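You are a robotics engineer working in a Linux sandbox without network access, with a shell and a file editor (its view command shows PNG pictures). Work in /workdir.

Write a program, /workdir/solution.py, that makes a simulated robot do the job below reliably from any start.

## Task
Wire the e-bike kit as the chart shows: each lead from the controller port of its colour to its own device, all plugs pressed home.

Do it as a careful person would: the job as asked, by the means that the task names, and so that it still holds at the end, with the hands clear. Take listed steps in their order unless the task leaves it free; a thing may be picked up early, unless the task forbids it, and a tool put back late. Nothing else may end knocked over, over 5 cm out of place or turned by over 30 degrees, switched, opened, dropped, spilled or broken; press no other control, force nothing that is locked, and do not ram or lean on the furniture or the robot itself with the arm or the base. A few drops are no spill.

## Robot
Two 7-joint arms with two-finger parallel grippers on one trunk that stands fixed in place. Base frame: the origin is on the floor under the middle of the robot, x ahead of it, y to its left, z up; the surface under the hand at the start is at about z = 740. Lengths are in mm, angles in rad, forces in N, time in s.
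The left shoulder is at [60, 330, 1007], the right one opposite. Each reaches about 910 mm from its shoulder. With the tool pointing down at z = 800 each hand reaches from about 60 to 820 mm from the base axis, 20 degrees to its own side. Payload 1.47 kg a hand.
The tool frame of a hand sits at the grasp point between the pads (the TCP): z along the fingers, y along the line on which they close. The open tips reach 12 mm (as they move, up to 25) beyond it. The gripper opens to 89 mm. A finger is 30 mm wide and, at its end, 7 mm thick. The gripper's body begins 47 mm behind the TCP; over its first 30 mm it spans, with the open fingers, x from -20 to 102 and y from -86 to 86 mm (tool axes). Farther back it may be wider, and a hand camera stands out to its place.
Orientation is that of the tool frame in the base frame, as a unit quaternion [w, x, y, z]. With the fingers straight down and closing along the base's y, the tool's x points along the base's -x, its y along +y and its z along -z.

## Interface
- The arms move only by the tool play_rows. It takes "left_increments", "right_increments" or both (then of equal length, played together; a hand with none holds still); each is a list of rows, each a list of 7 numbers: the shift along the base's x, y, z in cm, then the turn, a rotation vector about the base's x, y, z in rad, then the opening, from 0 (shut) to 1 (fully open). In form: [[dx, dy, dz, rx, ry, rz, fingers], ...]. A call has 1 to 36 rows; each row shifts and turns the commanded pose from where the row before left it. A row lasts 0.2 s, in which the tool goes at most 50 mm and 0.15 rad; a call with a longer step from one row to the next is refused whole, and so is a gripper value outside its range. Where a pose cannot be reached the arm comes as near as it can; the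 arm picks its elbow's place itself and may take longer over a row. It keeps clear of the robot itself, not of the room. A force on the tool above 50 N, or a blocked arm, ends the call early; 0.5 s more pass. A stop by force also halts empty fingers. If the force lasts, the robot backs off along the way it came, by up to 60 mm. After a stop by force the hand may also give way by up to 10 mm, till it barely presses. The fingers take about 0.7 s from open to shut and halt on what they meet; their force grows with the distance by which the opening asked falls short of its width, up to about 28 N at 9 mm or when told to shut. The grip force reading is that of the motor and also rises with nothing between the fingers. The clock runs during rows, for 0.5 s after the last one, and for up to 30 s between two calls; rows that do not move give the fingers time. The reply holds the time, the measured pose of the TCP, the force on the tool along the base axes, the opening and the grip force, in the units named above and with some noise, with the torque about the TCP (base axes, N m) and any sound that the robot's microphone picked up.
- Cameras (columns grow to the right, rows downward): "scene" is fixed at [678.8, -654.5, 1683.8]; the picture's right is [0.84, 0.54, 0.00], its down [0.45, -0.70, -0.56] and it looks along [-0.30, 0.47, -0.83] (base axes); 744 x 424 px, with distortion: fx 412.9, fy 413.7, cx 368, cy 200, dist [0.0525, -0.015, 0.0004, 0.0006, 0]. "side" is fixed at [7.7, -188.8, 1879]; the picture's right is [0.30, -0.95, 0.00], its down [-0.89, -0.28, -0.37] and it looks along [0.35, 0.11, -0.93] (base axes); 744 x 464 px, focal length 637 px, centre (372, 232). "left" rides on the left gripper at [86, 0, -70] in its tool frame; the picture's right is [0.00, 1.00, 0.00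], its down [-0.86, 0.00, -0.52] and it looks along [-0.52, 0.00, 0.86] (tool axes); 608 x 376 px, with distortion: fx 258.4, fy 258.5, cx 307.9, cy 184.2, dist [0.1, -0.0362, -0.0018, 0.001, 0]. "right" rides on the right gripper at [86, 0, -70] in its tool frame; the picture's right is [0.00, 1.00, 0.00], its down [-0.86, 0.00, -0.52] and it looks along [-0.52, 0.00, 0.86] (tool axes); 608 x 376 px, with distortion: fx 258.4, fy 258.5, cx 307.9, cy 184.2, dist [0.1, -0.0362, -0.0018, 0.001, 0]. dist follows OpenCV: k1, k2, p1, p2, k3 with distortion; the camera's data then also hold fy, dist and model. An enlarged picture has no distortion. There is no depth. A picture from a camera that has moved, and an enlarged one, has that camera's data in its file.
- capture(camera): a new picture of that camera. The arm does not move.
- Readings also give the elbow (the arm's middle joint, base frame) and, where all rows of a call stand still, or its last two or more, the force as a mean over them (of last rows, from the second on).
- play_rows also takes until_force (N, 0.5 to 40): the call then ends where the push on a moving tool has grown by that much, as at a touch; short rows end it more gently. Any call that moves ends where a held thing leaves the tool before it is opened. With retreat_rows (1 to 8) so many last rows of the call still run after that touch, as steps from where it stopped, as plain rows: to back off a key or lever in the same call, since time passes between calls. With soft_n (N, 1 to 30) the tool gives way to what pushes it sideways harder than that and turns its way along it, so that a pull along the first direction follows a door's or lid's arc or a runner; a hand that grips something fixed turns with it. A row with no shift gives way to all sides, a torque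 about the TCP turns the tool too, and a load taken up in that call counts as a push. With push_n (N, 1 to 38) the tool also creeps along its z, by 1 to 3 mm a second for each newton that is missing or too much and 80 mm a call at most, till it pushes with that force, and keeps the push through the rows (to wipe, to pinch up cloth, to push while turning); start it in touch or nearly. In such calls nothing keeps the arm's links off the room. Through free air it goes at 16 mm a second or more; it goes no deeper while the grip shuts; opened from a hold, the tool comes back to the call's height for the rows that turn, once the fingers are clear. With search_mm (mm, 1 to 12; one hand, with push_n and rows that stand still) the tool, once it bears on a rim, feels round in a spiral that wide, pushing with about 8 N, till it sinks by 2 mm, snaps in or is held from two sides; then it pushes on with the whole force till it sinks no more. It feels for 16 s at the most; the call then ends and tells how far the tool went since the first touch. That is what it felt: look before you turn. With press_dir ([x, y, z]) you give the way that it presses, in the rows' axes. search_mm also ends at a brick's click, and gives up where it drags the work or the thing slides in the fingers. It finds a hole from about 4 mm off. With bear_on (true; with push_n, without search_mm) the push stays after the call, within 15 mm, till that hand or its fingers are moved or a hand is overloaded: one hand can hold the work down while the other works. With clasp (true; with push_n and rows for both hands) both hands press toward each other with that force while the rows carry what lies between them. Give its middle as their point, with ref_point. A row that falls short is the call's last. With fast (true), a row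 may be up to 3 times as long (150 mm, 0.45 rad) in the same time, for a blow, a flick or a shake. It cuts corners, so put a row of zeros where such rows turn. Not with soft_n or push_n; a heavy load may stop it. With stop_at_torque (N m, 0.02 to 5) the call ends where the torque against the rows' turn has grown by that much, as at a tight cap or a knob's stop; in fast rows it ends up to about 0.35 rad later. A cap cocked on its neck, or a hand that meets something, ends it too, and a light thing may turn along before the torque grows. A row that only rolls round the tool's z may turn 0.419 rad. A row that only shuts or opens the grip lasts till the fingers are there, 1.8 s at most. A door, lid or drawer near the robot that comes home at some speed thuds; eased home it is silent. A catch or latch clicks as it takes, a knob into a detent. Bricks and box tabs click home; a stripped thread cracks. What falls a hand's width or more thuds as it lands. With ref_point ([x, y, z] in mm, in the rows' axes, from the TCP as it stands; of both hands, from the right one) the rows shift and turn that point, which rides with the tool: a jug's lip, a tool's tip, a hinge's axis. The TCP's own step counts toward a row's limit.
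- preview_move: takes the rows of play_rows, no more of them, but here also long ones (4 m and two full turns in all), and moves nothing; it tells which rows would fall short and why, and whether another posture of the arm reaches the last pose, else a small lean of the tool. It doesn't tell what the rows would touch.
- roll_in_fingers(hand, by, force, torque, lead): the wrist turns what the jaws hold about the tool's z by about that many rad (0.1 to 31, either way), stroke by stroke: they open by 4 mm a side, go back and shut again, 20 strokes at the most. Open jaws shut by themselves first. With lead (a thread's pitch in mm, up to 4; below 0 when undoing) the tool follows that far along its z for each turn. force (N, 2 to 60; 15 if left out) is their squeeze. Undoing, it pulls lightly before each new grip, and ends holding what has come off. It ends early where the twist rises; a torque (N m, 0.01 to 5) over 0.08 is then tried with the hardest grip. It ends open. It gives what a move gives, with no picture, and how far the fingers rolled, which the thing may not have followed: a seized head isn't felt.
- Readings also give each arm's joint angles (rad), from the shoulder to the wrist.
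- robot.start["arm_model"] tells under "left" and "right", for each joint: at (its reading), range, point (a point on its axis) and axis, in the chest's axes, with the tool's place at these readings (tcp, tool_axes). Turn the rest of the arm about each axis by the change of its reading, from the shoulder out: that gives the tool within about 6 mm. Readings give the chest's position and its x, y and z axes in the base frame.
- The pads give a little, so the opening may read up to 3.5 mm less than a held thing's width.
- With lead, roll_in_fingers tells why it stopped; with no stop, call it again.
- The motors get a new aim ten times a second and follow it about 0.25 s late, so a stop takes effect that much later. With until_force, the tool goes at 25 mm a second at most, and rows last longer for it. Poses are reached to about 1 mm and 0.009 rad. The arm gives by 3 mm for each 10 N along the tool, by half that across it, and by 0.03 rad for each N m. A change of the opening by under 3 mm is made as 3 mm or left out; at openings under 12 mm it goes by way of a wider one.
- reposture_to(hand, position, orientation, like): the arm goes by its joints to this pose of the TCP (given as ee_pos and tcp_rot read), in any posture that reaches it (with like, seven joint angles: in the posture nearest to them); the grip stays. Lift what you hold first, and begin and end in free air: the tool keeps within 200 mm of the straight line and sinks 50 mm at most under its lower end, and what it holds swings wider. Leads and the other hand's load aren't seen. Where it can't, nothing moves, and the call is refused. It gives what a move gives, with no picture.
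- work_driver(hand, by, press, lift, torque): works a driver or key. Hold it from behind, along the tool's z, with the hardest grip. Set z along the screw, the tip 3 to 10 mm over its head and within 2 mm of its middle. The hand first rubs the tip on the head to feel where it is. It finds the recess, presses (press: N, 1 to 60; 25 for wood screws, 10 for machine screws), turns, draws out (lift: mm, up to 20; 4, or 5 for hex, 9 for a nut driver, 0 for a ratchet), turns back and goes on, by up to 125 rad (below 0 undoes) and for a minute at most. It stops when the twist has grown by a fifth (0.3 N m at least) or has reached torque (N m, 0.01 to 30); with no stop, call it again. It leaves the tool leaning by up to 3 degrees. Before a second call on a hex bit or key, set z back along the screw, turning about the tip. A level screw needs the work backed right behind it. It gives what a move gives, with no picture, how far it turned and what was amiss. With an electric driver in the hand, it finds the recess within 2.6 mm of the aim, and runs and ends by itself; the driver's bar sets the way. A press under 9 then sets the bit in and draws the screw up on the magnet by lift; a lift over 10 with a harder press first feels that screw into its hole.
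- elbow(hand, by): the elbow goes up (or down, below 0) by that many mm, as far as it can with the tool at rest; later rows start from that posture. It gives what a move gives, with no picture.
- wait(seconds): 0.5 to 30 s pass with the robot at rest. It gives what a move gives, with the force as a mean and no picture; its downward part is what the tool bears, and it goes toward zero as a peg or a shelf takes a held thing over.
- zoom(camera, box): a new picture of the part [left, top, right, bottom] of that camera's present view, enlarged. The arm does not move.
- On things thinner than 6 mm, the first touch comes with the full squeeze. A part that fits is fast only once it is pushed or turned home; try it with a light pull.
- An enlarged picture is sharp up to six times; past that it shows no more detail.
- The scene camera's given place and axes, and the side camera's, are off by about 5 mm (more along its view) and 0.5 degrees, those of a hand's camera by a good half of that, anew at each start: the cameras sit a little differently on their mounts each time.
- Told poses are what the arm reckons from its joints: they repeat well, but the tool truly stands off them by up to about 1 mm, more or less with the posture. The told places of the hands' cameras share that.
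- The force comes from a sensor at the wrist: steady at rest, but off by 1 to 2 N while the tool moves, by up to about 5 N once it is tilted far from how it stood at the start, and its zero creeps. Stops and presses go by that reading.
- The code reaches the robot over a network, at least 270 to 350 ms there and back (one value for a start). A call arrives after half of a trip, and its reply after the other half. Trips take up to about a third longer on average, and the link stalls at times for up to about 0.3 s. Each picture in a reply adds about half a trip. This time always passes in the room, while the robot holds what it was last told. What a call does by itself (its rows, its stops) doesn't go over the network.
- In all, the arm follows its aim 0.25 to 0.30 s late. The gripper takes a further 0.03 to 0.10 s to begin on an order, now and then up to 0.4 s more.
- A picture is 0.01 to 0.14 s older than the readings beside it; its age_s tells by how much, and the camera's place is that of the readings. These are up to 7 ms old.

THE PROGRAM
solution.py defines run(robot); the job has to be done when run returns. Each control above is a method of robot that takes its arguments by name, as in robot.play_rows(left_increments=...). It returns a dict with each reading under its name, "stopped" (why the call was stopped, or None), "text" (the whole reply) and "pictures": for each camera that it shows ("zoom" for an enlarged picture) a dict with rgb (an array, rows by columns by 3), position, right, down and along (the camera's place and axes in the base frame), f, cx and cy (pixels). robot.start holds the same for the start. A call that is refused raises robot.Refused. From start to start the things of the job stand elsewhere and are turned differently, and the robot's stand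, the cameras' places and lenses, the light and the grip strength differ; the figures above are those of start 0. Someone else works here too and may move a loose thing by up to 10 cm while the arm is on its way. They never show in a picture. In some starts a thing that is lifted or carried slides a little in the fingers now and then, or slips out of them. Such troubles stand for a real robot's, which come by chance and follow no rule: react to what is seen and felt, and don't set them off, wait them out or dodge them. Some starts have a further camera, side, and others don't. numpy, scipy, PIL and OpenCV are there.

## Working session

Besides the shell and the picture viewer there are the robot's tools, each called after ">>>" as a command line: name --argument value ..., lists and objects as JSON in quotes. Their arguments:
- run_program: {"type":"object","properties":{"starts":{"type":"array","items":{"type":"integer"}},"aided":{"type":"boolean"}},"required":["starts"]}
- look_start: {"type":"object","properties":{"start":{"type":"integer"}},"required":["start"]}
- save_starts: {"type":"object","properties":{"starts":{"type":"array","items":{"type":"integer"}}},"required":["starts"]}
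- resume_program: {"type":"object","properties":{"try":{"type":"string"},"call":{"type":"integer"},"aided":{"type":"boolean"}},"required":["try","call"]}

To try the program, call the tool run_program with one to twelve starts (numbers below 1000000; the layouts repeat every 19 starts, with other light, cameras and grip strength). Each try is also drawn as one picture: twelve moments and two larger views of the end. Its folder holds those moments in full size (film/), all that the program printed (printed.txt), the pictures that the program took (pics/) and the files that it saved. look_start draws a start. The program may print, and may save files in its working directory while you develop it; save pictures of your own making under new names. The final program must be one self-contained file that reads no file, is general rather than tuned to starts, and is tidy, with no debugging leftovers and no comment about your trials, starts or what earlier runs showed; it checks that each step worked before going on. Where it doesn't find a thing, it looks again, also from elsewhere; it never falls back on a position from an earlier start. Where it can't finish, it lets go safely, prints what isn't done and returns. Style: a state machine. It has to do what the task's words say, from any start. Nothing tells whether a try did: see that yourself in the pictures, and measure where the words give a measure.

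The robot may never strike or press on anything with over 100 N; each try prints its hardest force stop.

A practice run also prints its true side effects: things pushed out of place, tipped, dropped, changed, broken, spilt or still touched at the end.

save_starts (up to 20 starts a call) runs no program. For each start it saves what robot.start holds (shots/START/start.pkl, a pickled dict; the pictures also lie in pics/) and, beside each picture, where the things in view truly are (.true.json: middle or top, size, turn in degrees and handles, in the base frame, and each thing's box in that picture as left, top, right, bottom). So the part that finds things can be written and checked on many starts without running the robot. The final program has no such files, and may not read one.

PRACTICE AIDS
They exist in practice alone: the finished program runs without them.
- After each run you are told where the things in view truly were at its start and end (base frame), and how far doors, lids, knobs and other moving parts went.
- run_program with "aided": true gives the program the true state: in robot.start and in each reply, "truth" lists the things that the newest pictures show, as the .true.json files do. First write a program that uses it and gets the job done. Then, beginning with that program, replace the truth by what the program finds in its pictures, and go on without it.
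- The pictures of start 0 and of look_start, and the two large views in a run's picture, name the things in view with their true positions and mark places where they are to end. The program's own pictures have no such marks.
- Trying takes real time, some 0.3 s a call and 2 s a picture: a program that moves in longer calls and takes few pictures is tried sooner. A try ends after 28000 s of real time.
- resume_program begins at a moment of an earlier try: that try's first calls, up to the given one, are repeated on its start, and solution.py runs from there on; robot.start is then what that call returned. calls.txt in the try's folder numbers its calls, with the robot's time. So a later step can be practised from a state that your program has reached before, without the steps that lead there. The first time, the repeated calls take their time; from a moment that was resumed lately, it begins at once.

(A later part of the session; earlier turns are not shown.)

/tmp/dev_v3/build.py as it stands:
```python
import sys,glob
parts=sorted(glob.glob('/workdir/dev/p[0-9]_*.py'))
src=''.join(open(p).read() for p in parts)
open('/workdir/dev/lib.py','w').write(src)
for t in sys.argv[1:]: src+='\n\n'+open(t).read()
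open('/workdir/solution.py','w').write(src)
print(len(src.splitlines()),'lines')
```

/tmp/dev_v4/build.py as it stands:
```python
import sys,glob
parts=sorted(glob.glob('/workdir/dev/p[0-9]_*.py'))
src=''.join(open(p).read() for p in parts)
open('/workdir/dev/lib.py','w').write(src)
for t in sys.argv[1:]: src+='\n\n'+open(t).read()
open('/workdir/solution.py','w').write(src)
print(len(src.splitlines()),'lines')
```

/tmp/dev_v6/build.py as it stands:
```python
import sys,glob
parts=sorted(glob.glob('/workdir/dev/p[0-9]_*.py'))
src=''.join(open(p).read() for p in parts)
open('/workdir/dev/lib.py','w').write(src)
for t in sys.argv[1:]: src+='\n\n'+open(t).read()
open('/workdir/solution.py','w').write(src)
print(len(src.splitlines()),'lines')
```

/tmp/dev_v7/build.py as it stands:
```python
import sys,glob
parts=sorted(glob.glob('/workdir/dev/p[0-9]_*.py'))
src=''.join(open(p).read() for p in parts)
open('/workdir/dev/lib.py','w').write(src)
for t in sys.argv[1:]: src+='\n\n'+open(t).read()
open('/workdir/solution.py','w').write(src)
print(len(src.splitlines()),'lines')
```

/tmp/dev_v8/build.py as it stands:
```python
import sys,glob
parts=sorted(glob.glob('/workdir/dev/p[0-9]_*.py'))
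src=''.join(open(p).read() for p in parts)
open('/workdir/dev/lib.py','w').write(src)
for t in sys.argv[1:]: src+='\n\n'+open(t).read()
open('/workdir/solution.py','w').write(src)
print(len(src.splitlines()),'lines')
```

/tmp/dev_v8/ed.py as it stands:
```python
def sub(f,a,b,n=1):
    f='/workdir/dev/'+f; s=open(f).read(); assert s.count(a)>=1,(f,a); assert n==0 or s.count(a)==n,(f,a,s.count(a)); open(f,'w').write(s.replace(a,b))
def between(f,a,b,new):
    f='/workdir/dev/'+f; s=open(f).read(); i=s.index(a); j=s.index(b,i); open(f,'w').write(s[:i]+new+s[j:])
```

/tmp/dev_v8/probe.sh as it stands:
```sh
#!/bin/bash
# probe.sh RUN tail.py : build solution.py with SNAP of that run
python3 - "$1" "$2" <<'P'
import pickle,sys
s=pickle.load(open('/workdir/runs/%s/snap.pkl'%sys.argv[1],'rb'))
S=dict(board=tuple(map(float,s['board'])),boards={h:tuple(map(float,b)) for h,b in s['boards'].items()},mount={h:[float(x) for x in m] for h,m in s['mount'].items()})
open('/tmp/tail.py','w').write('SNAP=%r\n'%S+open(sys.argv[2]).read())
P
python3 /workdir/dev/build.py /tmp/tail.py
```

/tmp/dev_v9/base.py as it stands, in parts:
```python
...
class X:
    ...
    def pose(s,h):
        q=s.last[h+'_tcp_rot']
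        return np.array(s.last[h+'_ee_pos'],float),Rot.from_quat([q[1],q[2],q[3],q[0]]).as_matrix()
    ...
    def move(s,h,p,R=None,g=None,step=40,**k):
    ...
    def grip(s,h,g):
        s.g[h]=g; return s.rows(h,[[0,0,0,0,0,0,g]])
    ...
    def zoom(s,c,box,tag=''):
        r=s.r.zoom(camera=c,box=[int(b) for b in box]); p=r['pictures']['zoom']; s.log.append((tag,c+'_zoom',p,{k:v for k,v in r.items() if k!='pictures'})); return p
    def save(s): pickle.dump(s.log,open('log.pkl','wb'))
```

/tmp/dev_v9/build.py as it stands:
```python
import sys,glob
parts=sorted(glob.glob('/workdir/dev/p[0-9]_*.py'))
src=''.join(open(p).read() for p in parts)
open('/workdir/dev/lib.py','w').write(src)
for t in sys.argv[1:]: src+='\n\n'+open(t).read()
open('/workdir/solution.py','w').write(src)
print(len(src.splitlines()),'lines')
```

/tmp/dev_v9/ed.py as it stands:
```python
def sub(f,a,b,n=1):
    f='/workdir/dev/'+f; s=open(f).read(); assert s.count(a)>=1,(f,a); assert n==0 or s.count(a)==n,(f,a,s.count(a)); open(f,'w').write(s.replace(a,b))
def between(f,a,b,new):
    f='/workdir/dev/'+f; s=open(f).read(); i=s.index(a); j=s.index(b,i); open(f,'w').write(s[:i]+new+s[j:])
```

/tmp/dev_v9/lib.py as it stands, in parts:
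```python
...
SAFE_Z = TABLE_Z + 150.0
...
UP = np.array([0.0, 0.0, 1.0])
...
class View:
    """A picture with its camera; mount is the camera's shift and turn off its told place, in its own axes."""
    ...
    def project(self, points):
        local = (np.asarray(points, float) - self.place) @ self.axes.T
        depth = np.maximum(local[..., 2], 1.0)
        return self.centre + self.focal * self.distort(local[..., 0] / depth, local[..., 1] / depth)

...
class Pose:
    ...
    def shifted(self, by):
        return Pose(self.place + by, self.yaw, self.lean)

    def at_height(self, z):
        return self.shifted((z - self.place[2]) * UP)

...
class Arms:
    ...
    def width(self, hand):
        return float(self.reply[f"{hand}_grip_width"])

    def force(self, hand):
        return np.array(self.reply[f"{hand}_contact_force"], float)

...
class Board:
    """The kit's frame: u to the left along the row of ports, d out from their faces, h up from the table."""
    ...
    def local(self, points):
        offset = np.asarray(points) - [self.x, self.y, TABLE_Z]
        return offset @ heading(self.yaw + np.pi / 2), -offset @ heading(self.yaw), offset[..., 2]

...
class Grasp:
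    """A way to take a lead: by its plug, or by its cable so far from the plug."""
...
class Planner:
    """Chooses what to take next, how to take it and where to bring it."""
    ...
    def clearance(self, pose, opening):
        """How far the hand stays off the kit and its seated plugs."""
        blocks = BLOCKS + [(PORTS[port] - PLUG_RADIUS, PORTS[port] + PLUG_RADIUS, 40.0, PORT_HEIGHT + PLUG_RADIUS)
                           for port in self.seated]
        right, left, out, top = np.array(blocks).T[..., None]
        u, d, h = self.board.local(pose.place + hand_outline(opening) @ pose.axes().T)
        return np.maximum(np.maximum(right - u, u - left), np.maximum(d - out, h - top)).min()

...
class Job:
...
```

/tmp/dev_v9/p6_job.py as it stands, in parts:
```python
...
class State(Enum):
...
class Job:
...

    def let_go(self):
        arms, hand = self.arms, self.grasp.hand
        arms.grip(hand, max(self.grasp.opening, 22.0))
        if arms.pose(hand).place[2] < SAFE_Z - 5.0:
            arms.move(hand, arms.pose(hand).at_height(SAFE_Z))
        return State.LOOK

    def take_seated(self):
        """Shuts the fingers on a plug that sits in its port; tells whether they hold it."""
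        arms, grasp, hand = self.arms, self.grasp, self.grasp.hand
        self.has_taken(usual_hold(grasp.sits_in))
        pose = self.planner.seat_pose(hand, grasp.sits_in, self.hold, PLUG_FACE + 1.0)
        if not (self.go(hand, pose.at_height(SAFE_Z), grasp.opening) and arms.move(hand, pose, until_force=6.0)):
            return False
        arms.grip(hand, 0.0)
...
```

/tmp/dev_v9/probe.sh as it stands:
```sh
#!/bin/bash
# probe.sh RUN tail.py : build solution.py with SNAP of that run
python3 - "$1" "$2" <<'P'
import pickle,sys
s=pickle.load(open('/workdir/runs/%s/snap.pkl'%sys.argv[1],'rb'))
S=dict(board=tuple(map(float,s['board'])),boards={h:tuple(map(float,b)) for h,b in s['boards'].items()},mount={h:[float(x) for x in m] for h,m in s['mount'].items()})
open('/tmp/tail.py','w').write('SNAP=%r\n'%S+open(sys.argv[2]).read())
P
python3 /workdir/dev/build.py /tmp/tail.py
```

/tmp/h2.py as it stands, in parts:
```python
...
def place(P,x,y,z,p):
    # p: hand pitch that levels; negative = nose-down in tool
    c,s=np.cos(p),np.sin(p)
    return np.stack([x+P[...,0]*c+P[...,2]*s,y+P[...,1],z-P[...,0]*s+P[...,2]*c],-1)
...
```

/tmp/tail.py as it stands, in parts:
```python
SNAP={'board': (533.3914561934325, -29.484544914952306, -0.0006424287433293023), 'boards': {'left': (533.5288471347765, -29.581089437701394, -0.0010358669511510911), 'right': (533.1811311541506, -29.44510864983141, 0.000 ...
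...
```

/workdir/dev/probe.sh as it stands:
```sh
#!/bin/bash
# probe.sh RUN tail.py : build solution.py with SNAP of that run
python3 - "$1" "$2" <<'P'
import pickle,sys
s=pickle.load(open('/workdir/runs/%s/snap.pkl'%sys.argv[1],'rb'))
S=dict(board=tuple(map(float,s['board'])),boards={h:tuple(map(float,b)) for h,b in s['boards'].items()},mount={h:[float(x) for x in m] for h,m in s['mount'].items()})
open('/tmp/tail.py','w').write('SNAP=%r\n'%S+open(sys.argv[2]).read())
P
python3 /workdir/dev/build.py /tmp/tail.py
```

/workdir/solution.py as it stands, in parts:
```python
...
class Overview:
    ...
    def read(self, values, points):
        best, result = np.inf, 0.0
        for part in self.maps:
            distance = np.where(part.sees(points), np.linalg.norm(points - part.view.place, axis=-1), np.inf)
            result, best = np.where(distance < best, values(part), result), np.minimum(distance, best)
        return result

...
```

```bash
cd /workdir && sed -n 96,102p runs/036_start5718/calls.txt | cut -c1-160; cat > dev/t_hook.py <<'E'

import pickle
def run(robot):
    j=Job(robot); a=j.arms; a.mount={h:np.array(m) for h,m in SNAP['mount'].items()}
    j.board=Board(*SNAP['board']); hand='left'; a.opening[hand]=22.0
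    def say(t): print(t,np.round(j.board.local(a.pose(hand).place),0),a.force(hand),a.width(hand),a.reply.get('heard'))
    def shots():
        p=a.pose(hand).place
        for cam in ('scene','side'):
            if cam in robot.start['pictures'] or cam=='scene':
                v=View(robot.capture(camera=cam)['pictures'][cam]); c=v.project(p-10*UP)
                robot.zoom(camera=cam,box=[int(c[0]-62),int(c[1]-36),int(c[0]+62),int(c[1]+36)])
        robot.capture(camera=hand)
    say('begin'); shots()
    a.move(hand,a.pose(hand).at_height(SAFE_Z),until_force=4.0); say('lifted'); shots()
E
bash dev/probe.sh 036_start5718 dev/t_hook.py
```

```text
96 215.6 s play_rows
97 218.4 s play_rows
98 219.8 s play_rows
99 221.4 s play_rows
100 222.6 s play_rows
101 226.2 s play_rows
102 228.6 s reposture_to
1632 lines
```

>>> resume_program --try "036_start5718" --call 98

```text
start 5718: the program ran to its end; ended at 226 s after 7 calls; force stops 0; side effects: eb white lead is still touched; picture: runs/037_start5718/film.png
truly, at the start (base frame, mm): red lead middle [359.0, 315.0, 743.0]; red plug middle [374.0, 134.0, 747.0], turned -173.0 degrees; red plug middle [330.0, 495.0, 747.0], turned 7.0 degrees; green lead middle [546.0, -207.0, 743.0]; green plug middle [531.0, -30.0, 747.0], turned 0.0 degrees; green plug middle [521.0, -394.0, 747.0], turned 178.0 degrees; white lead middle [490.0, 220.0, 744.0]; white plug middle [480.0, 39.0, 747.0], turned -2.0 degrees; white plug middle [491.0, 402.0, 747.0], turned 177.0 degrees; purple lead middle [360.0, -228.0, 743.0]; purple plug middle [345.0, -47.0, 747.0], turned 3.0 degrees; purple plug middle [359.0, -410.0, 747.0], turned -178.0 degrees; orange lead middle [502.0, -276.0, 743.0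]; orange plug middle [525.0, -96.0, 747.0], turned -9.0 degrees; orange plug middle [465.0, -454.0, 747.0], turned 170.0 degrees; yellow lead middle [482.0, 260.0, 743.0]
truly, at the end (base frame, mm): red lead middle [359.0, 315.0, 743.0]; red plug middle [373.0, 134.0, 747.0], turned -173.0 degrees; red plug middle [330.0, 495.0, 747.0], turned 7.0 degrees; green lead middle [546.0, -207.0, 743.0]; green plug middle [531.0, -30.0, 747.0], turned 0.0 degrees; green plug middle [521.0, -394.0, 747.0], turned 178.0 degrees; white lead middle [482.0, 116.0, 786.0]; white plug middle [571.0, 90.0, 777.0], turned 68.0 degrees; white plug middle [572.0, 215.0, 776.0], turned -90.0 degrees; purple lead middle [360.0, -228.0, 743.0]; purple plug middle [345.0, -47.0, 747.0], turned 3.0 degrees; purple plug middle [359.0, -410.0, 747.0], turned -178.0 degrees; orange lead middle [502.0, -276.0, 743.0]; orange plug middle [525.0, -96.0, 747.0], turned -9.0 degrees; orange plug middle [465.0, -454.0, 747.0], turned 170.0 degrees; yellow lead middle [435.0, 205.0, 743.0]
begin [ 48. 139.  28.] [2.3 1.5 0.6] 22.4 None
lifted [ 48. 139.  77.] [ 2.4  1.3 -1.3] 22.4 None
```

```bash
cd /workdir && ls runs/037_start5718/pics | tail -20; python3 - <<'E'
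import glob
from PIL import Image
fs=sorted(glob.glob('runs/037_start5718/pics/*zoom*.png'))[-4:]+sorted(glob.glob('runs/037_start5718/pics/*left.png'))[-2:]
print(fs)
im=Image.new('RGB',(1488,430*((len(fs)+1)//2)))
for i,f in enumerate(fs): im.paste(Image.open(f),(744*(i%2),430*(i//2)))
im.save('/tmp/m.png')
E
```

```text
126_scene.json
126_scene.png
127_zoom.json
127_zoom.png
128_left.json
128_left.png
130_scene.json
130_scene.png
131_zoom.json
131_zoom.png
132_left.json
132_left.png
['runs/037_start5718/pics/127_zoom.png', 'runs/037_start5718/pics/131_zoom.png', 'runs/037_start5718/pics/128_left.png', 'runs/037_start5718/pics/132_left.png']
```

View /tmp/m.png

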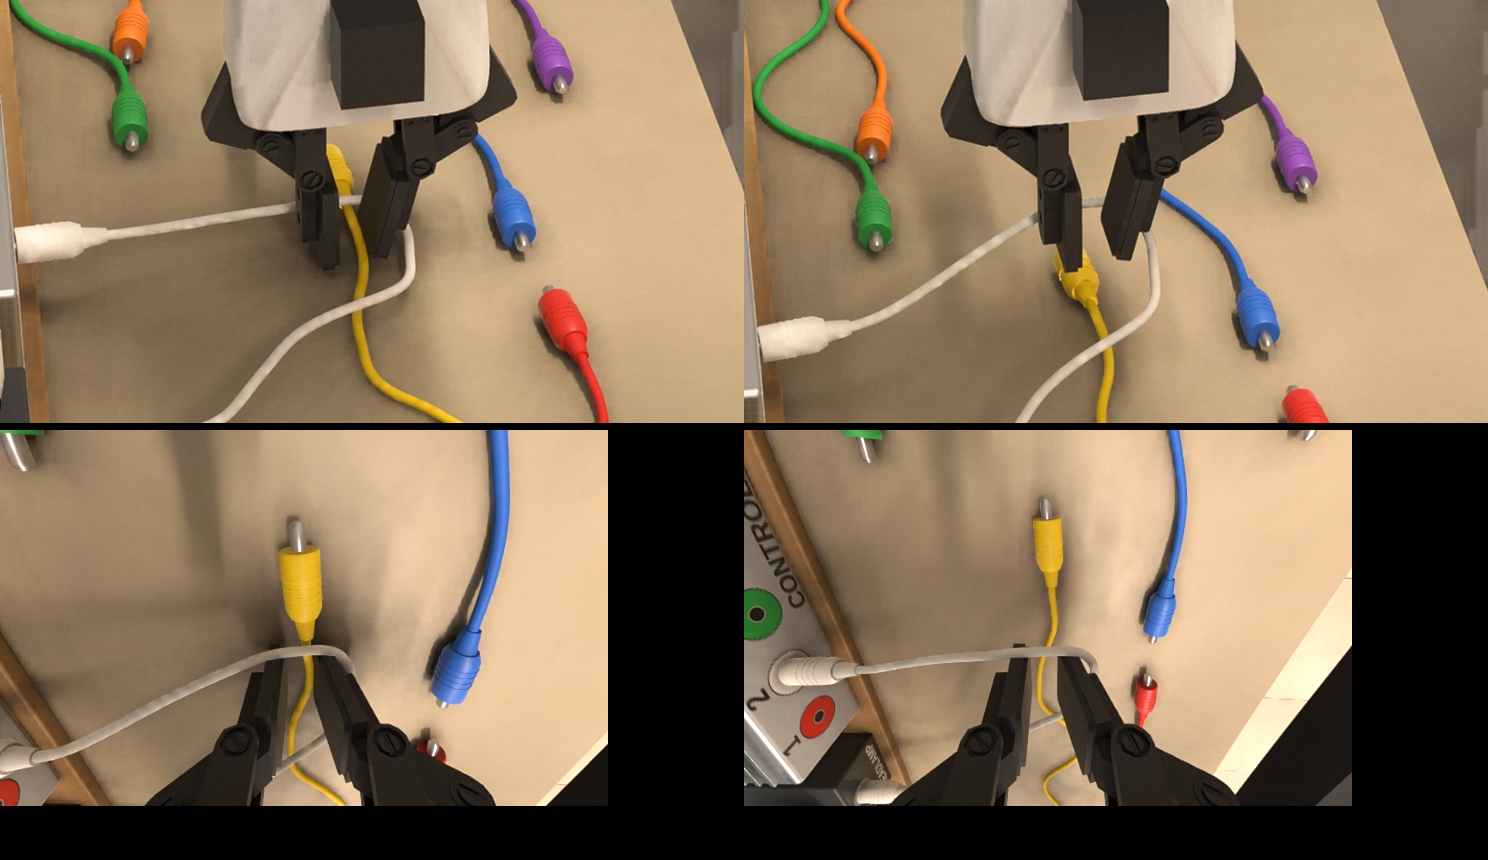

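```bash
cd /workdir && python3 - <<'E'
import sys; sys.path.insert(0,'dev')
from ed import *
sub('p6_job.py','''    def let_go(self):
        arms, hand = self.arms, self.grasp.hand
        arms.grip(hand, max(self.grasp.opening, 22.0))
        if arms.pose(hand).place[2] < SAFE_Z - 5.0:
            arms.move(hand, arms.pose(hand).at_height(SAFE_Z))
        return State.LOOK
''','''    def let_go(self):
        """Opens and lifts the hand; if a lead has wrapped round the fingers, gives it slack so that it drops off."""
        arms, hand, opening = self.arms, self.grasp.hand, max(self.grasp.opening, 22.0)
        arms.grip(hand, opening)
        for _ in range(4):
            pose = arms.pose(hand)
            if pose.place[2] > SAFE_Z - 5.0 or arms.move(hand, pose.at_height(SAFE_Z), until_force=3.0):
                break
            pull = arms.force(hand) * [1.0, 1.0, 0.0]
            slack = arms.pose(hand).shifted(30.0 * pull / max(np.linalg.norm(pull), 2.0))
            if self.planner.clearance(slack, opening) > 3.0:
                arms.move(hand, slack, until_force=3.0)
        return State.LOOK
''')
E
cat > dev/t_hook.py <<'E'

def run(robot):
    j=Job(robot); a=j.arms; a.mount={h:np.array(m) for h,m in SNAP['mount'].items()}
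    j.board=Board(*SNAP['board']); hand='left'; a.opening[hand]=22.0
    j.planner=Planner(a,{h:Board(*b) for h,b in SNAP['boards'].items()}); j.planner.seated={'white','headlamp'}
    j.grasp=Grasp(hand,None,40.,None,0.,20.)
    mv=a.move
    def move(*p,**k):
        r=mv(*p,**k); print(r,np.round(j.board.local(a.pose(hand).place),0),a.force(hand),a.width(hand),a.reply.get('heard')); robot.capture(camera=hand); return r
    a.move=move
    j.let_go()
E
bash dev/probe.sh 036_start5718 dev/t_hook.py
```

```text
1635 lines
```

>>> resume_program --try "036_start5718" --call 98

```text
start 5718: the program ran to its end; ended at 232 s after 7 calls; force stops 0; side effects: none; picture: runs/038_start5718/film.png
truly, at the start (base frame, mm): red lead middle [359.0, 315.0, 743.0]; red plug middle [374.0, 134.0, 747.0], turned -173.0 degrees; red plug middle [330.0, 495.0, 747.0], turned 7.0 degrees; green lead middle [546.0, -207.0, 743.0]; green plug middle [531.0, -30.0, 747.0], turned 0.0 degrees; green plug middle [521.0, -394.0, 747.0], turned 178.0 degrees; white lead middle [490.0, 220.0, 744.0]; white plug middle [480.0, 39.0, 747.0], turned -2.0 degrees; white plug middle [491.0, 402.0, 747.0], turned 177.0 degrees; purple lead middle [360.0, -228.0, 743.0]; purple plug middle [345.0, -47.0, 747.0], turned 3.0 degrees; purple plug middle [359.0, -410.0, 747.0], turned -178.0 degrees; orange lead middle [502.0, -276.0, 743.0]; orange plug middle [525.0, -96.0, 747.0], turned -9.0 degrees; orange plug middle [465.0, -454.0, 747.0], turned 170.0 degrees; yellow lead middle [482.0, 260.0, 743.0]
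truly, at the end (base frame, mm): red lead middle [359.0, 315.0, 743.0]; red plug middle [373.0, 134.0, 747.0], turned -173.0 degrees; red plug middle [330.0, 495.0, 747.0], turned 7.0 degrees; green lead middle [546.0, -207.0, 743.0]; green plug middle [531.0, -30.0, 747.0], turned 0.0 degrees; green plug middle [521.0, -394.0, 747.0], turned 178.0 degrees; white lead middle [475.0, 132.0, 762.0]; white plug middle [571.0, 91.0, 776.0], turned 81.0 degrees; white plug middle [572.0, 215.0, 776.0], turned -90.0 degrees; purple lead middle [360.0, -228.0, 743.0]; purple plug middle [345.0, -47.0, 747.0], turned 3.0 degrees; purple plug middle [359.0, -410.0, 747.0], turned -178.0 degrees; orange lead middle [502.0, -276.0, 743.0]; orange plug middle [525.0, -96.0, 747.0], turned -9.0 degrees; yellow lead middle [435.0, 205.0, 743.0]; yellow plug middle [451.0, 23.0, 748.0], turned -149.0 degrees
False [ 48. 139.  72.] [ 1.8  0.9 -0.9] 22.4 None
True [ 60. 113.  72.] [-0.4  0.  -0.3] 22.4 None
True [ 60. 113. 150.] [-0.1  0.2 -0.1] 22.4 None
```

```bash
cd /workdir; cat dev/p1_geom.py dev/p3_board.py
```

```text
"""Wires the e-bike kit: every lead from the controller port of its colour to its own device.

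Lengths are in mm, angles in rad, forces in N.  A hand always points down; its yaw is the heading of the
side that carries its camera.  A plug is held with its pin towards that side.
"""
from contextlib import suppress
from dataclasses import dataclass, field, replace
from enum import Enum, auto
from functools import lru_cache
from itertools import chain, permutations, product

import cv2
import numpy as np
from scipy import ndimage, optimize
from scipy.spatial.transform import Rotation

# ---------------------------------------------------------------- the kit
CHART = {"red": "battery", "white": "headlamp", "green": "display", "orange": "horn",
         "purple": "tail lamp", "yellow": "throttle", "blue": "pedal sensor"}
COLOURS = list(CHART)
LEAD_OF = {port: colour for colour, device in CHART.items() for port in (colour, device)}
# Each port's place along the board, to the left of the controller's middle.
PORTS = {colour: 36.0 * (3 - i) for i, colour in enumerate(COLOURS)}
PORTS.update({"headlamp": 195.0, "display": 285.0, "battery": 392.0,
              "tail lamp": -180.0, "horn": -255.0, "throttle": -330.0, "pedal sensor": -405.0})
LEAD_RGB = np.array([[200, 35, 35], [235, 232, 225], [40, 160, 65], [235, 115, 25],
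                     [120, 50, 165], [230, 190, 30], [35, 95, 205]], np.float32)
TABLE_RGB = np.array([165, 145, 110], np.float32)
TABLE_Z = 740.0
TABLE_DEPTH = 302.0
PLATE_OUT = 10.0
PLATE_END = 460.0
KIT_END = 440.0
PORT_HEIGHT = 36.0
# What stands on the board, as blocks: right end, left end, how far out from the ports' faces, height.
BLOCKS = [(-PLATE_END, PLATE_END, PLATE_OUT, 8.0), (-440.0, 435.0, 0.0, 52.0), (-140.0, 140.0, 0.0, 65.0),
          (-440.0, -145.0, -5.0, 118.0), (155.0, 330.0, -10.0, 118.0), (350.0, 435.0, -2.0, 115.0)]
# A plug from its middle: the face lies ahead and the pin beyond; behind, it tapers to the cable.
PLUG_RADIUS = 7.0
PLUG_FACE = 14.0
PLUG_TAIL = 22.0
PIN_LENGTH = 9.0
PIN_RADIUS = 2.5
CABLE_RADIUS = 2.0
CABLE_LENGTH = 350.0
PLUG_PROFILE = ([-PLUG_TAIL - 0.5, -PLUG_TAIL, -12.0, -7.7], [CABLE_RADIUS, 3.0, 4.25, PLUG_RADIUS])

# ---------------------------------------------------------------- the hands
HANDS = ("left", "right")
SIDE = {"left": 1.0, "right": -1.0}
WIDE_OPEN = 88.8
TIP_BEYOND_TCP = 25.6
WRIST_BEHIND_TCP = 247.0
WRIST_OFFSET = 76.0
MOST_ROWS = 36
SAFE_Z = TABLE_Z + 150.0
CAMERA_PLACE = np.array([86.2, 0.0, -70.1])
CAMERA_AXES = np.array([[0.0, 1.0, 0.0], [-0.8561, 0.0, -0.5168], [-0.5168, 0.0, 0.8561]])
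# Outline of one wide open finger in the tool frame: ends of an edge, and a step from it into the open.
FINGER_EDGES = np.array([[[11.1, 44.4, 11.0], [-10.9, 44.4, 11.0], [0.0, 0.0, 1.0]],
                         [[-14.1, 44.4, 6.7], [-14.1, 44.4, -22.3], [-1.0, 0.0, 0.0]],
                         [[16.1, 51.5, 7.7], [16.1, 51.5, -0.3], [0.0, 1.0, 0.0]],
                         [[15.2, 47.6, 11.1], [15.2, 50.2, 11.1], [1.0, 0.0, 1.0]]])
UP = np.array([0.0, 0.0, 1.0])


def first(items):
    return items[0]


def heading(angle):
    return np.array([np.cos(angle), np.sin(angle), 0.0])


def wrap(angle):
    return (angle + np.pi) % (2 * np.pi) - np.pi


def turn(vector):
    return Rotation.from_rotvec(vector).as_matrix()


def tool_axes(yaw):
    """Orientation of a hand that points down."""
    return turn(yaw * UP) @ np.diag([1.0, -1.0, -1.0])


def sample(image, pixels):
    """Bilinear values of an image at (column, row) places; zero outside."""
    flat = np.asarray(pixels, np.float32).reshape(-1, 2)
    count = len(flat)
    columns = min(count, 1024)
    flat = np.pad(flat, ((0, -count % columns), (0, 0))).reshape(-1, columns, 2)
    values = cv2.remap(image, flat, None, cv2.INTER_LINEAR, borderMode=cv2.BORDER_CONSTANT)
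    return values.reshape((-1,) + image.shape[2:])[:count].reshape(np.shape(pixels)[:-1] + image.shape[2:])


class View:
    """A picture with its camera; mount is the camera's shift and turn off its told place, in its own axes."""

    def __init__(self, picture, mount=(0.0,) * 6):
        self.picture = picture
        self.rgb = np.asarray(picture["rgb"], np.float32)
        left, _, right = np.linalg.svd(np.array([picture["right"], picture["down"], picture["along"]], float))
        told_axes, told_place = left @ right, np.array(picture["position"], float)
        self.axes = turn(mount[3:]) @ told_axes
        self.place = told_place + np.asarray(mount[:3]) @ told_axes
        self.tool_axes = told_axes.T @ CAMERA_AXES
        self.tool_place = told_place - self.tool_axes @ CAMERA_PLACE
        self.focal = np.array([picture["f"], picture.get("fy", picture["f"])], float)
        self.centre = np.array([picture["cx"], picture["cy"]], float)
        self.dist = np.array(picture.get("dist", [0.0] * 5), float)

    def from_tool(self, points):
        return self.tool_place + np.asarray(points) @ self.tool_axes.T

    def to_tool(self, points):
        return (np.asarray(points) - self.tool_place) @ self.tool_axes

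    def distort(self, x, y):
        k1, k2, p1, p2, k3 = self.dist
        r2 = np.minimum(x * x + y * y, 2.6)
        gain = 1 + r2 * (k1 + r2 * (k2 + r2 * k3))
        return np.stack([x * gain + 2 * p1 * x * y + p2 * (r2 + 2 * x * x),
                         y * gain + 2 * p2 * x * y + p1 * (r2 + 2 * y * y)], -1)

    def project(self, points):
        local = (np.asarray(points, float) - self.place) @ self.axes.T
        depth = np.maximum(local[..., 2], 1.0)
        return self.centre + self.focal * self.distort(local[..., 0] / depth, local[..., 1] / depth)

    def shows(self, points, margin=2.0):
        pixels = self.project(points)
        return np.all((pixels >= margin) & (pixels <= np.array(self.rgb.shape[1::-1]) - 1 - margin), axis=-1)

    def behind_fingers(self, points, opening):
        """Whether the hand's own fingers may hide these points."""
        eye = self.to_tool(self.place)
        rays = self.to_tool(points) - eye
        tips = TIP_BEYOND_TCP if opening < 50.0 else 12.0
        at_near_edge = eye + rays * ((17.0 - eye[0]) / np.minimum(rays[..., :1], -1e-3))
        at_far_edge = eye + rays * ((-17.0 - eye[0]) / np.minimum(rays[..., :1], -1e-3))
        return (at_near_edge[..., 2] < tips + 3.0) & (np.abs(at_far_edge[..., 1]) > opening / 2 - 3.0)


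def calibrate(pictures):
    """The mount error of a hand camera, from where it sees the wide open fingers; None if it does not see them."""
    steps = np.linspace(0.0, 1.0, 8)[:, None]
    edge = np.concatenate([a + steps * (b - a) for a, b, _ in FINGER_EDGES])
    away = np.repeat(FINGER_EDGES[:, 2], len(steps), axis=0)
    along = np.repeat(FINGER_EDGES[:, 1] - FINGER_EDGES[:, 0], len(steps), axis=0)
    edge, away, along = (np.concatenate([v, v * [1, -1, 1]]) for v in (edge, away, along))
    told = View(pictures[0])
    pixels = told.project(told.from_tool(edge))
    normal = (told.project(told.from_tool(edge + 0.01 * along)) - pixels) @ np.array([[0, 1], [-1, 0]])
    normal *= np.sign(np.sum(normal * (told.project(told.from_tool(edge + away)) - pixels), 1))[:, None]
    normal /= np.linalg.norm(normal, axis=1)[:, None]
    greys = [np.asarray(p["rgb"], np.float32).mean(2) for p in pictures]

    sideways, lengthways = np.arange(-6.3, 6.5, 0.7), np.arange(-12.0, 12.5, 1.0)
    shifts = np.stack(np.meshgrid(sideways, sideways, lengthways), -1).reshape(-1, 1, 3)
    tried = told.project(told.from_tool(edge) - shifts @ told.axes)
    bright = np.log(np.max(greys, 0) + 10.0)
    contrast = np.clip(sample(bright, tried + 1.5 * normal) - sample(bright, tried - 1.5 * normal), -0.3, 0.8)
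    mount = np.append(shifts[np.argmax(contrast.sum(1)), 0], [0.0] * 3)

    def seen_at(trial):
        return View(pictures[0], trial).project(told.from_tool(edge))

    reach = np.arange(-3.5, 3.6, 0.25)
    for _ in range(3):
        pixels = seen_at(mount)
        profiles = np.stack([sample(g, pixels[:, None] + reach[:, None] * normal[:, None]) for g in greys])
        inside, outside = profiles[..., :4].mean(-1), profiles[..., -4:].mean(-1)
        share = (profiles - inside[..., None]) / np.maximum(outside - inside, 1.0)[..., None]
        usable = (outside > 1.6 * inside + 10) & (share.max(-1) < 1.3) & (share.min(-1) > -0.3)
        if usable.any(0).mean() < 0.6:
            return None
        found = pixels + ((0.5 - np.clip(share, 0.2, 0.8)).sum(-1) * 0.25 / 0.6)[..., None] * normal
        weight = np.sqrt(1.0 / np.maximum(usable.sum(0), 1)) / 0.25

        def misfit(trial):
            gaps = np.sum((found - seen_at(trial)) * normal, -1) * weight
            return np.concatenate([gaps[usable], trial[:3] / 4.0, trial[3:] / 0.002])

        mount = optimize.least_squares(misfit, mount, loss="soft_l1", x_scale=[1, 1, 1, 0.01, 0.01, 0.01]).x
    return mount


# ---------------------------------------------------------------- seeing the board
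def colour_shares(rgb, ground):
    """For each lead colour, how much of each pixel it fills, given how the bare table looks there."""
    ratio = rgb / np.maximum(ground, 8.0)
    balanced = ratio * TABLE_RGB
    total = balanced.sum(-1, keepdims=True)
    tint = (balanced - total * TABLE_RGB / TABLE_RGB.sum()) / (total + 25.0)
    tints = LEAD_RGB / LEAD_RGB.sum(1, keepdims=True) - TABLE_RGB / TABLE_RGB.sum()
    lengths = np.linalg.norm(tints, axis=1)
    along = tint @ (tints / lengths[:, None]).T
    white = COLOURS.index("white")
    along[..., white] = -1.0
    best = along.max(-1, keepdims=True)
    shares = np.where(along == best, np.clip(along / lengths / 0.75, 0.0, 1.0), 0.0)
    pale = np.clip((ratio[..., 2] - 1.1) / 0.5, 0.0, 1.0) * np.clip((ratio.min(-1) - 0.85) / 0.15, 0.0, 1.0)
    shares[..., white] = pale
    return shares.astype(np.float32)


@dataclass(frozen=True)
class Board:
    """The kit's frame: u to the left along the row of ports, d out from their faces, h up from the table."""
    x: float
    y: float
    yaw: float

    def point(self, u, d, h):
        u, d, h = (np.asarray(v, float)[..., None] for v in (u, d, h))
        return [self.x, self.y, TABLE_Z] + u * heading(self.yaw + np.pi / 2) - d * heading(self.yaw) + h * UP

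    def local(self, points):
        offset = np.asarray(points) - [self.x, self.y, TABLE_Z]
        return offset @ heading(self.yaw + np.pi / 2), -offset @ heading(self.yaw), offset[..., 2]

    def flat(self, points):
        """Places as complex numbers: towards the ports' faces, and to the left."""
        u, d, _ = self.local(points)
        return 1j * u - d

    def port(self, name):
        return self.point(PORTS[name], 0.0, PORT_HEIGHT)

    def seat(self, name):
        """The middle of a plug that is home in this port."""
        return self.point(PORTS[name], PLUG_FACE, PORT_HEIGHT)


def find_controller(view):
    """Roughly where the board is, from the row of coloured ports; None if the picture does not show it."""
    cell = 2.0
    xs, ys = np.arange(300.0, 850.0, cell), np.arange(-800.0, 800.0, cell)
    points = np.stack(np.broadcast_arrays(xs[:, None], ys, TABLE_Z + PORT_HEIGHT), -1)
    rgb, seen = sample(view.rgb, view.project(points)), view.shows(points)
    warm = seen & (rgb[..., 0] > 1.15 * rgb[..., 2]) & (rgb[..., 2] > 40.0)
    if warm.sum() < 1000:
        return None
    shares = cv2.blur(colour_shares(rgb, np.median(rgb[warm], axis=0)), (7, 3))
    best, found = 0.3, None
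    for yaw in np.radians(np.arange(-20.0, 20.1, 2.0)):
        fits = [ndimage.shift(shares[..., i], -PORTS[colour] * heading(yaw + np.pi / 2)[:2] / cell, order=0)
                for i, colour in enumerate(COLOURS) if colour != "white"]
        score = (np.min(fits, 0) + np.mean(fits, 0)) / 2 * (np.min(fits, 0) > 0.15)
        i, j = np.unravel_index(np.argmax(cv2.blur(score, (3, 3))), score.shape)
        if score[i, j] > best:
            best, found = score[i, j], Board(xs[i], ys[j], yaw)
    return found


def find_port(view, board, name, reach):
    """The pixel of a port's middle, sought within reach of where the board puts it; None if it is not clear."""
    cell, half = 0.5, 15.0
    span = np.arange(-half - reach, half + reach + cell, cell)
    points = board.point(PORTS[name] + span[None, :], 0.0, PORT_HEIGHT + span[:, None])
    if not view.shows(points).all() or view.behind_fingers(board.port(name), WIDE_OPEN):
        return None
    patch = sample(view.rgb, view.project(points))
    radius = np.hypot(*np.meshgrid(*[np.arange(-half, half + cell, cell)] * 2))
    if name in COLOURS:
        ring, around, outer = LEAD_RGB[COLOURS.index(name)], 0.75 * np.float32([235, 232, 225]), 12.5
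    else:
        ring, around, outer = np.full(3, 170.0), np.full(3, 45.0), 10.0
    template = np.select([radius[..., None] < 3.2, radius[..., None] < outer], [np.full(3, 30.0), ring], around)
    template = cv2.GaussianBlur(template.astype(np.float32), (0, 0), 1.5)
    match = cv2.matchTemplate(patch, template, cv2.TM_CCOEFF_NORMED)
    row, column = np.unravel_index(np.argmax(match), match.shape)
    if match[row, column] < 0.65 or min(row, column) == 0 or max(row, column) == len(match) - 1:
        return None
    offset = [(at + (line[0] - line[2]) / (2 * (line[0] - 2 * line[1] + line[2]))) * cell - reach
              for at, line in ((column, match[row, column - 1:column + 2]), (row, match[row - 1:row + 2, column]))]
    return view.project(board.point(PORTS[name] + offset[0], 0.0, PORT_HEIGHT + offset[1]))


def fit_board(views, board):
    """The board that best explains the ports in these views; None if they show too few of them."""
    for reach in (16.0, 5.0):
        sightings = [(view, name, find_port(view, board, name, reach)) for view in views for name in PORTS]
        sightings = [s for s in sightings if s[2] is not None]
        if len({name for _, name, _ in sightings}) < 5:
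            return None

        def misfit(trial):
            return np.concatenate([view.project(Board(*trial).port(name)) - pixel for view, name, pixel in sightings])

        board = Board(*optimize.least_squares(misfit, [board.x, board.y, board.yaw], loss="soft_l1",
                                              x_scale=[1.0, 1.0, 0.003]).x)
    return board
```

```bash
cd /workdir && cat dev/p4_leads.py
```

```text
# ---------------------------------------------------------------- seeing the leads
CLEAR_LIKENESS = 0.72
CABLE_STEP = 6.0


@dataclass
class Plug:
    colour: str
    place: np.ndarray
    yaw: float
    likeness: float
    covered: bool = False


def plug_outline(along, across, slant, softness):
    """How much of the lead's colour a plug puts at these places of a level plane through its axis, and where that
    tells nothing because of the pin.  slant is how far the line of sight moves, along and across, per mm of height."""
    height = np.linspace(-PLUG_RADIUS, PLUG_RADIUS, 11)[:, None]
    a, off_axis = along - slant[0] * height, np.hypot(across - slant[1] * height, height)
    depth = np.minimum(np.interp(a, *PLUG_PROFILE) - off_axis, PLUG_FACE - a).max(0)
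    pin = np.minimum(PIN_RADIUS + 1.0 - off_axis, PIN_LENGTH / 2 + 1.5 - np.abs(a - PLUG_FACE - PIN_LENGTH / 2)).max(0)
    return np.clip(0.5 + depth / softness, 0.0, 1.0), pin > 0.0


class TableMap:
    """Part of the table as one picture shows it, laid out in the board's frame and split into the leads' colours."""

    def __init__(self, view, board, opening, u_range, d_range, cell=1.0, height=PLUG_RADIUS):
        self.view, self.board, self.cell, self.height = view, board, cell, height
        self.us, self.ds = np.arange(*u_range, cell), np.arange(*d_range, cell)
        self.points = board.point(self.us[None, :], self.ds[:, None], height)
        self.seen = view.shows(self.points) & ~view.behind_fingers(self.points, opening)
        kit_hides = KIT_END + 0.45 * np.maximum(KIT_END - np.sign(self.us) * board.local(view.place)[0], 0.0)
        self.seen &= (self.ds[:, None] < TABLE_DEPTH) & ((self.ds[:, None] >= -5.0) | (np.abs(self.us) > kit_hides))
        self.rgb = sample(view.rgb, view.project(self.points))
        self.shares = colour_shares(self.rgb, self.bare_table()) * self.seen[..., None]
        on_plate = (self.ds[:, None] < PLATE_OUT + 4.0) & (np.abs(self.us) < PLATE_END + 12.0)
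        orange = self.shares[..., COLOURS.index("orange")]
        orange[on_plate] = np.clip((orange[on_plate] - 0.7) / 0.3, 0.0, 1.0)
        self.shares[(self.ds[:, None] < 3.0) & (np.abs(self.us) < 150.0) & (height < PORT_HEIGHT)] = 0.0

    def bare_table(self):
        """The table's colour at each place, with its shadows and without the leads."""
        table = self.seen & (self.ds[:, None] > PLATE_OUT + 4.0)
        if not table.any():
            return TABLE_RGB
        usual = np.median(self.rgb[table], axis=0)
        ratio = self.rgb / np.maximum(usual, 8.0)
        table &= (np.ptp(ratio, axis=-1) < 0.25 * ratio.mean(-1)) & (ratio.mean(-1) > 0.3)
        if not table.any():
            return usual
        stride = max(1, round(2.0 / self.cell))
        nearest = ndimage.distance_transform_edt(~table[::stride, ::stride], return_distances=False,
                                                 return_indices=True)
        filled = self.rgb[::stride, ::stride][tuple(nearest)].astype(np.uint8)
        return cv2.resize(cv2.medianBlur(filled, 25), self.rgb.shape[1::-1]).astype(np.float32)

    def pixels(self, points):
        u, d, _ = self.board.local(points)
        return np.stack([u - self.us[0], d - self.ds[0]], -1) / self.cell

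    def sees(self, points):
        return sample(self.seen.view(np.uint8), self.pixels(points)) > 0

    def behind(self, point):
        """Where something above the map's level shows in the map."""
        ray = point - self.view.place
        return self.view.place + ray * (TABLE_Z + self.height - self.view.place[2]) / ray[2]

    def own(self, colour, points):
        return sample(self.shares, self.pixels(points))[..., COLOURS.index(colour)]

    def others(self, colour, points):
        shares = sample(self.shares, self.pixels(points))
        return np.delete(shares, COLOURS.index(colour), axis=-1).max(-1)

    def fit_plug(self, colour, place, yaw):
        """The plug that best fits the picture near a guess."""
        near = self.seen & (np.linalg.norm(self.points - place, axis=-1) < 36.0)
        offsets, shares = self.points[near] - place, self.shares[near]
        close = np.abs(offsets @ heading(yaw + np.pi / 2)) < 17.0
        offsets, shares = offsets[close], shares[close]
        if len(offsets) < 100:
            return Plug(colour, place, yaw, 0.0)
        own = np.clip((shares[:, COLOURS.index(colour)] - 0.15) / 0.7, 0.0, 1.0)
        foreign = np.delete(shares, COLOURS.index(colour), axis=1) > 0.5
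        sight = self.view.place - place
        softness = 1.0 + 1.5 * np.linalg.norm(sight) / self.view.focal[0]

        def compare(trial):
            axes = np.array([heading(trial[2]), heading(trial[2] + np.pi / 2)])
            along, across = axes @ (offsets - [trial[0], trial[1], 0.0]).T
            model, pin = plug_outline(along, across, axes @ sight / sight[2], softness)
            weight = np.where(pin, 0.3, 1.0) * np.clip((30.0 + along) / 6.0, 0.4, 1.0)
            return model, np.where(foreign.any(1), 0.4, weight) * (own - model), along

        trial = optimize.least_squares(lambda t: compare(t + 50.0)[1], np.array([0.0, 0.0, yaw]) - 50.0,
                                       diff_step=[4e-3, 4e-3, 4e-4], x_scale=[1.0, 1.0, 0.08], max_nfev=12).x + 50.0
        model, misfit, along = compare(trial)
        area = model.sum() * self.cell ** 2
        likeness = (1.0 - np.sum(misfit ** 2) / max(model.sum(), 1.0)) * min(1.0, area / 380.0)
        on_top, beside = foreign[(model > 0.9) & (along > -PLUG_TAIL)].sum(0), foreign[model < 0.1].sum(0)
        covered = np.minimum(on_top, beside).max() * self.cell ** 2 > 12.0
        return Plug(colour, place + [trial[0], trial[1], 0.0], float(wrap(trial[2])), likeness, covered)

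    def axis_at(self, colour, place):
        """The heading, either way, along which the lead runs here."""
        yaws = np.linspace(0.0, np.pi, 18, endpoint=False)
        bar = np.stack(np.meshgrid(np.arange(-16.0, 16.1, 2.0), [-3.0, 0.0, 3.0]), -1).reshape(-1, 2)
        filled = [self.own(colour, place + bar @ [heading(a), heading(a + np.pi / 2)]).sum() for a in yaws]
        return yaws[np.argmax(filled)]

    def plugs(self, colour):
        """Everything here that clearly looks like a plug of this colour."""
        own = self.shares[..., COLOURS.index(colour)]
        thick = cv2.GaussianBlur(own, (0, 0), 4.5 / self.cell)
        thick[cv2.blur(own, (round(40.0 / self.cell),) * 2) > 0.6] = 0.0
        found = []
        for _ in range(6):
            at = np.unravel_index(np.argmax(thick), thick.shape)
            if thick[at] < 0.5:
                break
            place = self.points[at]
            thick[np.linalg.norm(self.points - place, axis=-1) < 24.0] = 0.0
            axis = self.axis_at(colour, place)
            found.append(max((self.fit_plug(colour, place - 2.0 * heading(a), a) for a in (axis, axis + np.pi)),
                             key=lambda plug: plug.likeness))
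        return [plug for plug in found if plug.likeness > CLEAR_LIKENESS]

    def loose_ends(self, colour):
        """Places where a cable of this colour stops in plain view, each taken for a plug that cannot be made out."""
        untraced = cv2.GaussianBlur(self.shares[..., COLOURS.index(colour)], (0, 0), 2.0 / self.cell)
        found = []
        for _ in range(4):
            at = np.unravel_index(np.argmax(untraced), untraced.shape)
            if untraced[at] < 0.3:
                break
            seed, axis = self.points[at], self.axis_at(colour, self.points[at])
            halves = [[(seed, course + np.pi)] + list(filter(None, follow_cable(self, colour, seed, course, 420.0)))
                      for course in (axis, axis + np.pi)]
            for place, _ in halves[0] + halves[1]:
                cv2.circle(untraced, tuple(int(v) for v in self.pixels(place)), round(14.0 / self.cell), 0.0, -1)
            for place, back in (half[-1] for half in halves if len(halves[0] + halves[1]) > 12):
                if self.sees(place - 25.0 * heading(back)):
                    guess = place + 10.0 * heading(back)
                    likeness = self.fit_plug(colour, guess, back + np.pi).likeness
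                    found.append(Plug(colour, guess, float(wrap(back + np.pi)), likeness, covered=True))
        return found


def follow_cable(sight, colour, place, course, length):
    """Steps along a cable from a place and a first course: (place, heading back), or None where it is hidden."""
    bends = np.radians(np.arange(-37.5, 38.0, 7.5))
    ahead = np.array([4.0, 7.0, 10.0, 13.0, 16.0])
    trail, courses, lost = [], [course] * 3, 0
    while len(trail) * CABLE_STEP < length and lost <= 3:
        rays = place + ahead[None, :, None] * np.array([heading(course + b) for b in bends])[:, None]
        fit = np.maximum(sight.own(colour, rays), 0.3 * sight.others(colour, rays)).mean(1) - 0.2 * bends ** 2
        course += bends[np.argmax(fit)]
        if abs(course - courses[-3]) > 1.65:
            return trail[:-1]
        courses.append(course)
        place = place + CABLE_STEP * heading(course)
        section = place + np.arange(-4.0, 4.1)[:, None] * heading(course + np.pi / 2)
        weight = sight.own(colour, section) ** 2
        lost = 0 if weight.max() > 0.08 else lost + 1
        if not lost:
            place = weight @ section / weight.sum()
        trail.append(None if lost else (place, course + np.pi))
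    return trail


class Overview:
    """The whole working area, from maps that each answer for the part nearest to their camera."""

    def __init__(self, maps):
        self.maps = maps

    def read(self, values, points):
        best, result = np.inf, 0.0
        for part in self.maps:
            distance = np.where(part.sees(points), np.linalg.norm(points - part.view.place, axis=-1), np.inf)
            result, best = np.where(distance < best, values(part), result), np.minimum(distance, best)
        return result

    def own(self, colour, points):
        return self.read(lambda part: part.own(colour, points), points)

    def others(self, colour, points):
        return self.read(lambda part: part.others(colour, points), points)

    def course(self, plug):
        """Points 1 mm apart along the half of the lead that begins with this plug."""
        tail = plug.place - PLUG_TAIL * heading(plug.yaw)
        trail = filter(None, follow_cable(self, plug.colour, tail, plug.yaw + np.pi, CABLE_LENGTH / 2))
        places = [plug.place + PLUG_FACE * heading(plug.yaw), tail] + [place for place, _ in trail]
        return np.concatenate([np.linspace(a, b, round(np.linalg.norm(b - a))) for a, b in zip(places, places[1:])])

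    def layering(self, loose):
        """For pairs of leads, from 0 to 1, how plainly the first lies under the second where they cross."""
        courses = {colour: np.concatenate([self.course(plug) for plug in plugs])
                   for colour, plugs in loose.items() if plugs}
        under = {}
        for lower, upper in permutations(courses, 2):
            crossing = courses[lower][np.linalg.norm(courses[lower][:, None] - courses[upper], axis=-1).min(1) < 2.0]
            if len(crossing):
                hidden = np.mean(self.own(upper, crossing) - self.own(lower, crossing))
                under[lower, upper] = np.clip(3.0 * hidden, 0.0, 1.0)
        return under

    def loose_plugs(self, colour, seated):
        """The plugs of a lead that lie on the table, given the places of those that sit in their ports."""
        found = []
        for search, apart in ((TableMap.plugs, 15.0), (TableMap.loose_ends, 45.0)):
            if len(found) + len(seated) == 2:
                break
            rated = [(plug.likeness - np.linalg.norm(plug.place - part.view.place) / 3000.0, plug)
                     for part in self.maps for plug in search(part, colour)
                     if all(np.linalg.norm(plug.place - part.behind(place)) > apart for place in seated)]
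            for _, plug in sorted(rated, key=lambda pair: -pair[0]):
                if len(found) + len(seated) < 2 and all(np.linalg.norm(plug.place - p.place) > apart for p in found):
                    found.append(plug)
        return found


# ---------------------------------------------------------------- seeing a held plug
HOLD_BOX = [177, 149, 439, 311]
# Edges on one side of a held plug as its hand's camera sees them, each from one point to another:
# along the axis, out from it, and degrees round it from the underside.
HELD_EDGES = np.array([[(23.1, 1.8, 0), (23.1, 1.8, 70)], [(23.1, 1.4, 100), (23.1, 1.4, 180)],
                       [(22.0, 2.6, 85), (15.0, 2.6, 85)], [(14.0, 2.6, 100), (14.0, 2.6, 180)],
                       [(14.0, 6.7, 28), (14.0, 6.7, 85)], [(14.0, 6.4, 110), (14.0, 6.4, 175)],
                       [(12.0, 7.1, 90), (0.0, 7.1, 90)], [(-9.0, 6.7, 110), (-12.3, 5.2, 110)],
                       [(-12.3, 5.2, 112), (-12.3, 5.2, 130)], [(-17.0, 3.6, 97), (-21.9, 2.8, 97)],
                       [(-21.9, 2.8, 100), (-21.9, 2.8, 130)]])


@dataclass(frozen=True)
class Hold:
    """How a plug sits in the fingers: its middle in the tool frame, and the hand's pitch that makes it level."""
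    place: np.ndarray
    pitch: float

    def pin(self):
        return self.place + (PLUG_FACE + PIN_LENGTH) * np.array([np.cos(self.pitch), 0.0, -np.sin(self.pitch)])

    def agrees(self, other):
        along, _, down = abs(self.pin() - other.pin())
        return abs(self.pitch - other.pitch) < 0.06 and along < 4.0 and down < 2.2

    def within(self, lowest, highest):
        """The hold with the same pin that asks for no more pitch than the hand can give."""
        bounded = replace(self, pitch=float(np.clip(self.pitch, lowest, highest)))
        return replace(bounded, place=self.place + self.pin() - bounded.pin())


def see_hold(view, guess):
    """The hold that best explains the edges in a picture of the plug between the fingers."""
    logs = np.log(cv2.GaussianBlur(view.rgb, (0, 0), 0.7) + 12.0)
    vivid = 3.0 * logs - 2.0 * logs.mean(-1, keepdims=True)
    edges = np.concatenate([HELD_EDGES, HELD_EDGES * [1, 1, -1]])
    along, radius, angle = np.linspace(edges[:, 0], edges[:, 1], 5).T
    aside, under = radius * np.sin(np.radians(angle)), radius * np.cos(np.radians(angle))

    def contrast(trials):
        x, y, z, pitch = trials.T[..., None, None]
        cos, sin = np.cos(pitch), np.sin(pitch)
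        points = np.stack([x + along * cos + under * sin, y + aside, z - along * sin + under * cos], -1)
        pixels = view.project(view.from_tool(points))
        middles, chords = (pixels[..., 1:, :] + pixels[..., :-1, :]) / 2, np.diff(pixels, axis=-2)
        across = 1.3 * chords[..., ::-1] * [1, -1] / np.linalg.norm(chords, axis=-1, keepdims=True)
        change = np.linalg.norm(sample(vivid, middles + across) - sample(vivid, middles - across), axis=-1)
        return np.mean(change / (change + 0.35), axis=(1, 2))

    sight = guess.place - view.to_tool(view.place)
    x, _, z = sight / np.linalg.norm(sight)
    ways = np.array([[z, 0, -x, 0], [x, 0, z, 0], [0, 1, 0, 0], [0, 0, 0, 1]])  # across the sight, along, aside, pitch
    best = np.append(guess.place, 0.0)
    for spans, counts in (((8.0, 6.0, 0.4, 0.5), (33, 5, 3, 21)), ((0.6, 3.0, 0.3, 0.075), (7, 5, 3, 7)),
                          ((0.2, 1.5, 0.15, 0.03), (5, 5, 3, 7))):
        trials = best + np.array(list(product(*map(np.linspace, np.negative(spans), spans, counts)))) @ ways
        best = trials[np.argmax(contrast(trials) - 7e-4 * np.sum((trials[:, :3] - guess.place) ** 2, axis=1))]
    return Hold(best[:3] * [1.0, 0.0, 1.0], best[3])
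```

```bash
cd /workdir && cp -r dev /tmp/dev_v10 && python3 dev/build.py && python3 - <<'E'
import ast,re,collections
src=open('solution.py').read(); t=ast.parse(src)
words=collections.Counter(re.findall(r'[A-Za-z_]\w*',src))
defs=[]
for n in ast.walk(t):
    if isinstance(n,(ast.FunctionDef,ast.ClassDef)): defs.append(n.name)
    elif isinstance(n,(ast.Import,ast.ImportFrom)): defs+=[a.asname or a.name for a in n.names]
for n in t.body:
    if isinstance(n,ast.Assign): defs+=[x.id for x in n.targets if isinstance(x,ast.Name)]
print('once:',[d for d in defs if words[d]<2])
# unused locals
for f in ast.walk(t):
    if isinstance(f,ast.FunctionDef):
        st={n.id for n in ast.walk(f) if isinstance(n,ast.Name) and isinstance(n.ctx,ast.Store)}|{a.arg for a in f.args.args}
        ld={n.id for n in ast.walk(f) if isinstance(n,ast.Name) and isinstance(n.ctx,ast.Load)}
        u=st-ld-{'_','self'}
        if u: print(f.name,u)
print(max(map(len,src.splitlines())), len(src.splitlines()))
print([l for l in src.splitlines() if re.search(r'open\(|pickle|print\(|truth|trial[s]? (show|ran)|start \d',l)])
E
```

```text
1621 lines
once: ['find_board', 'survey', 'choose', 'carry', 'line_up', 'lay_down', 'let_go', 'press_again', 'inspect', 'draw_out', 'finish']
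120 1621
['                print(f"Refused in {state.name}: {refusal}")', '        print("Not plugged in: " + ", ".join(missing) if missing else "All seven leads are wired.")']
```

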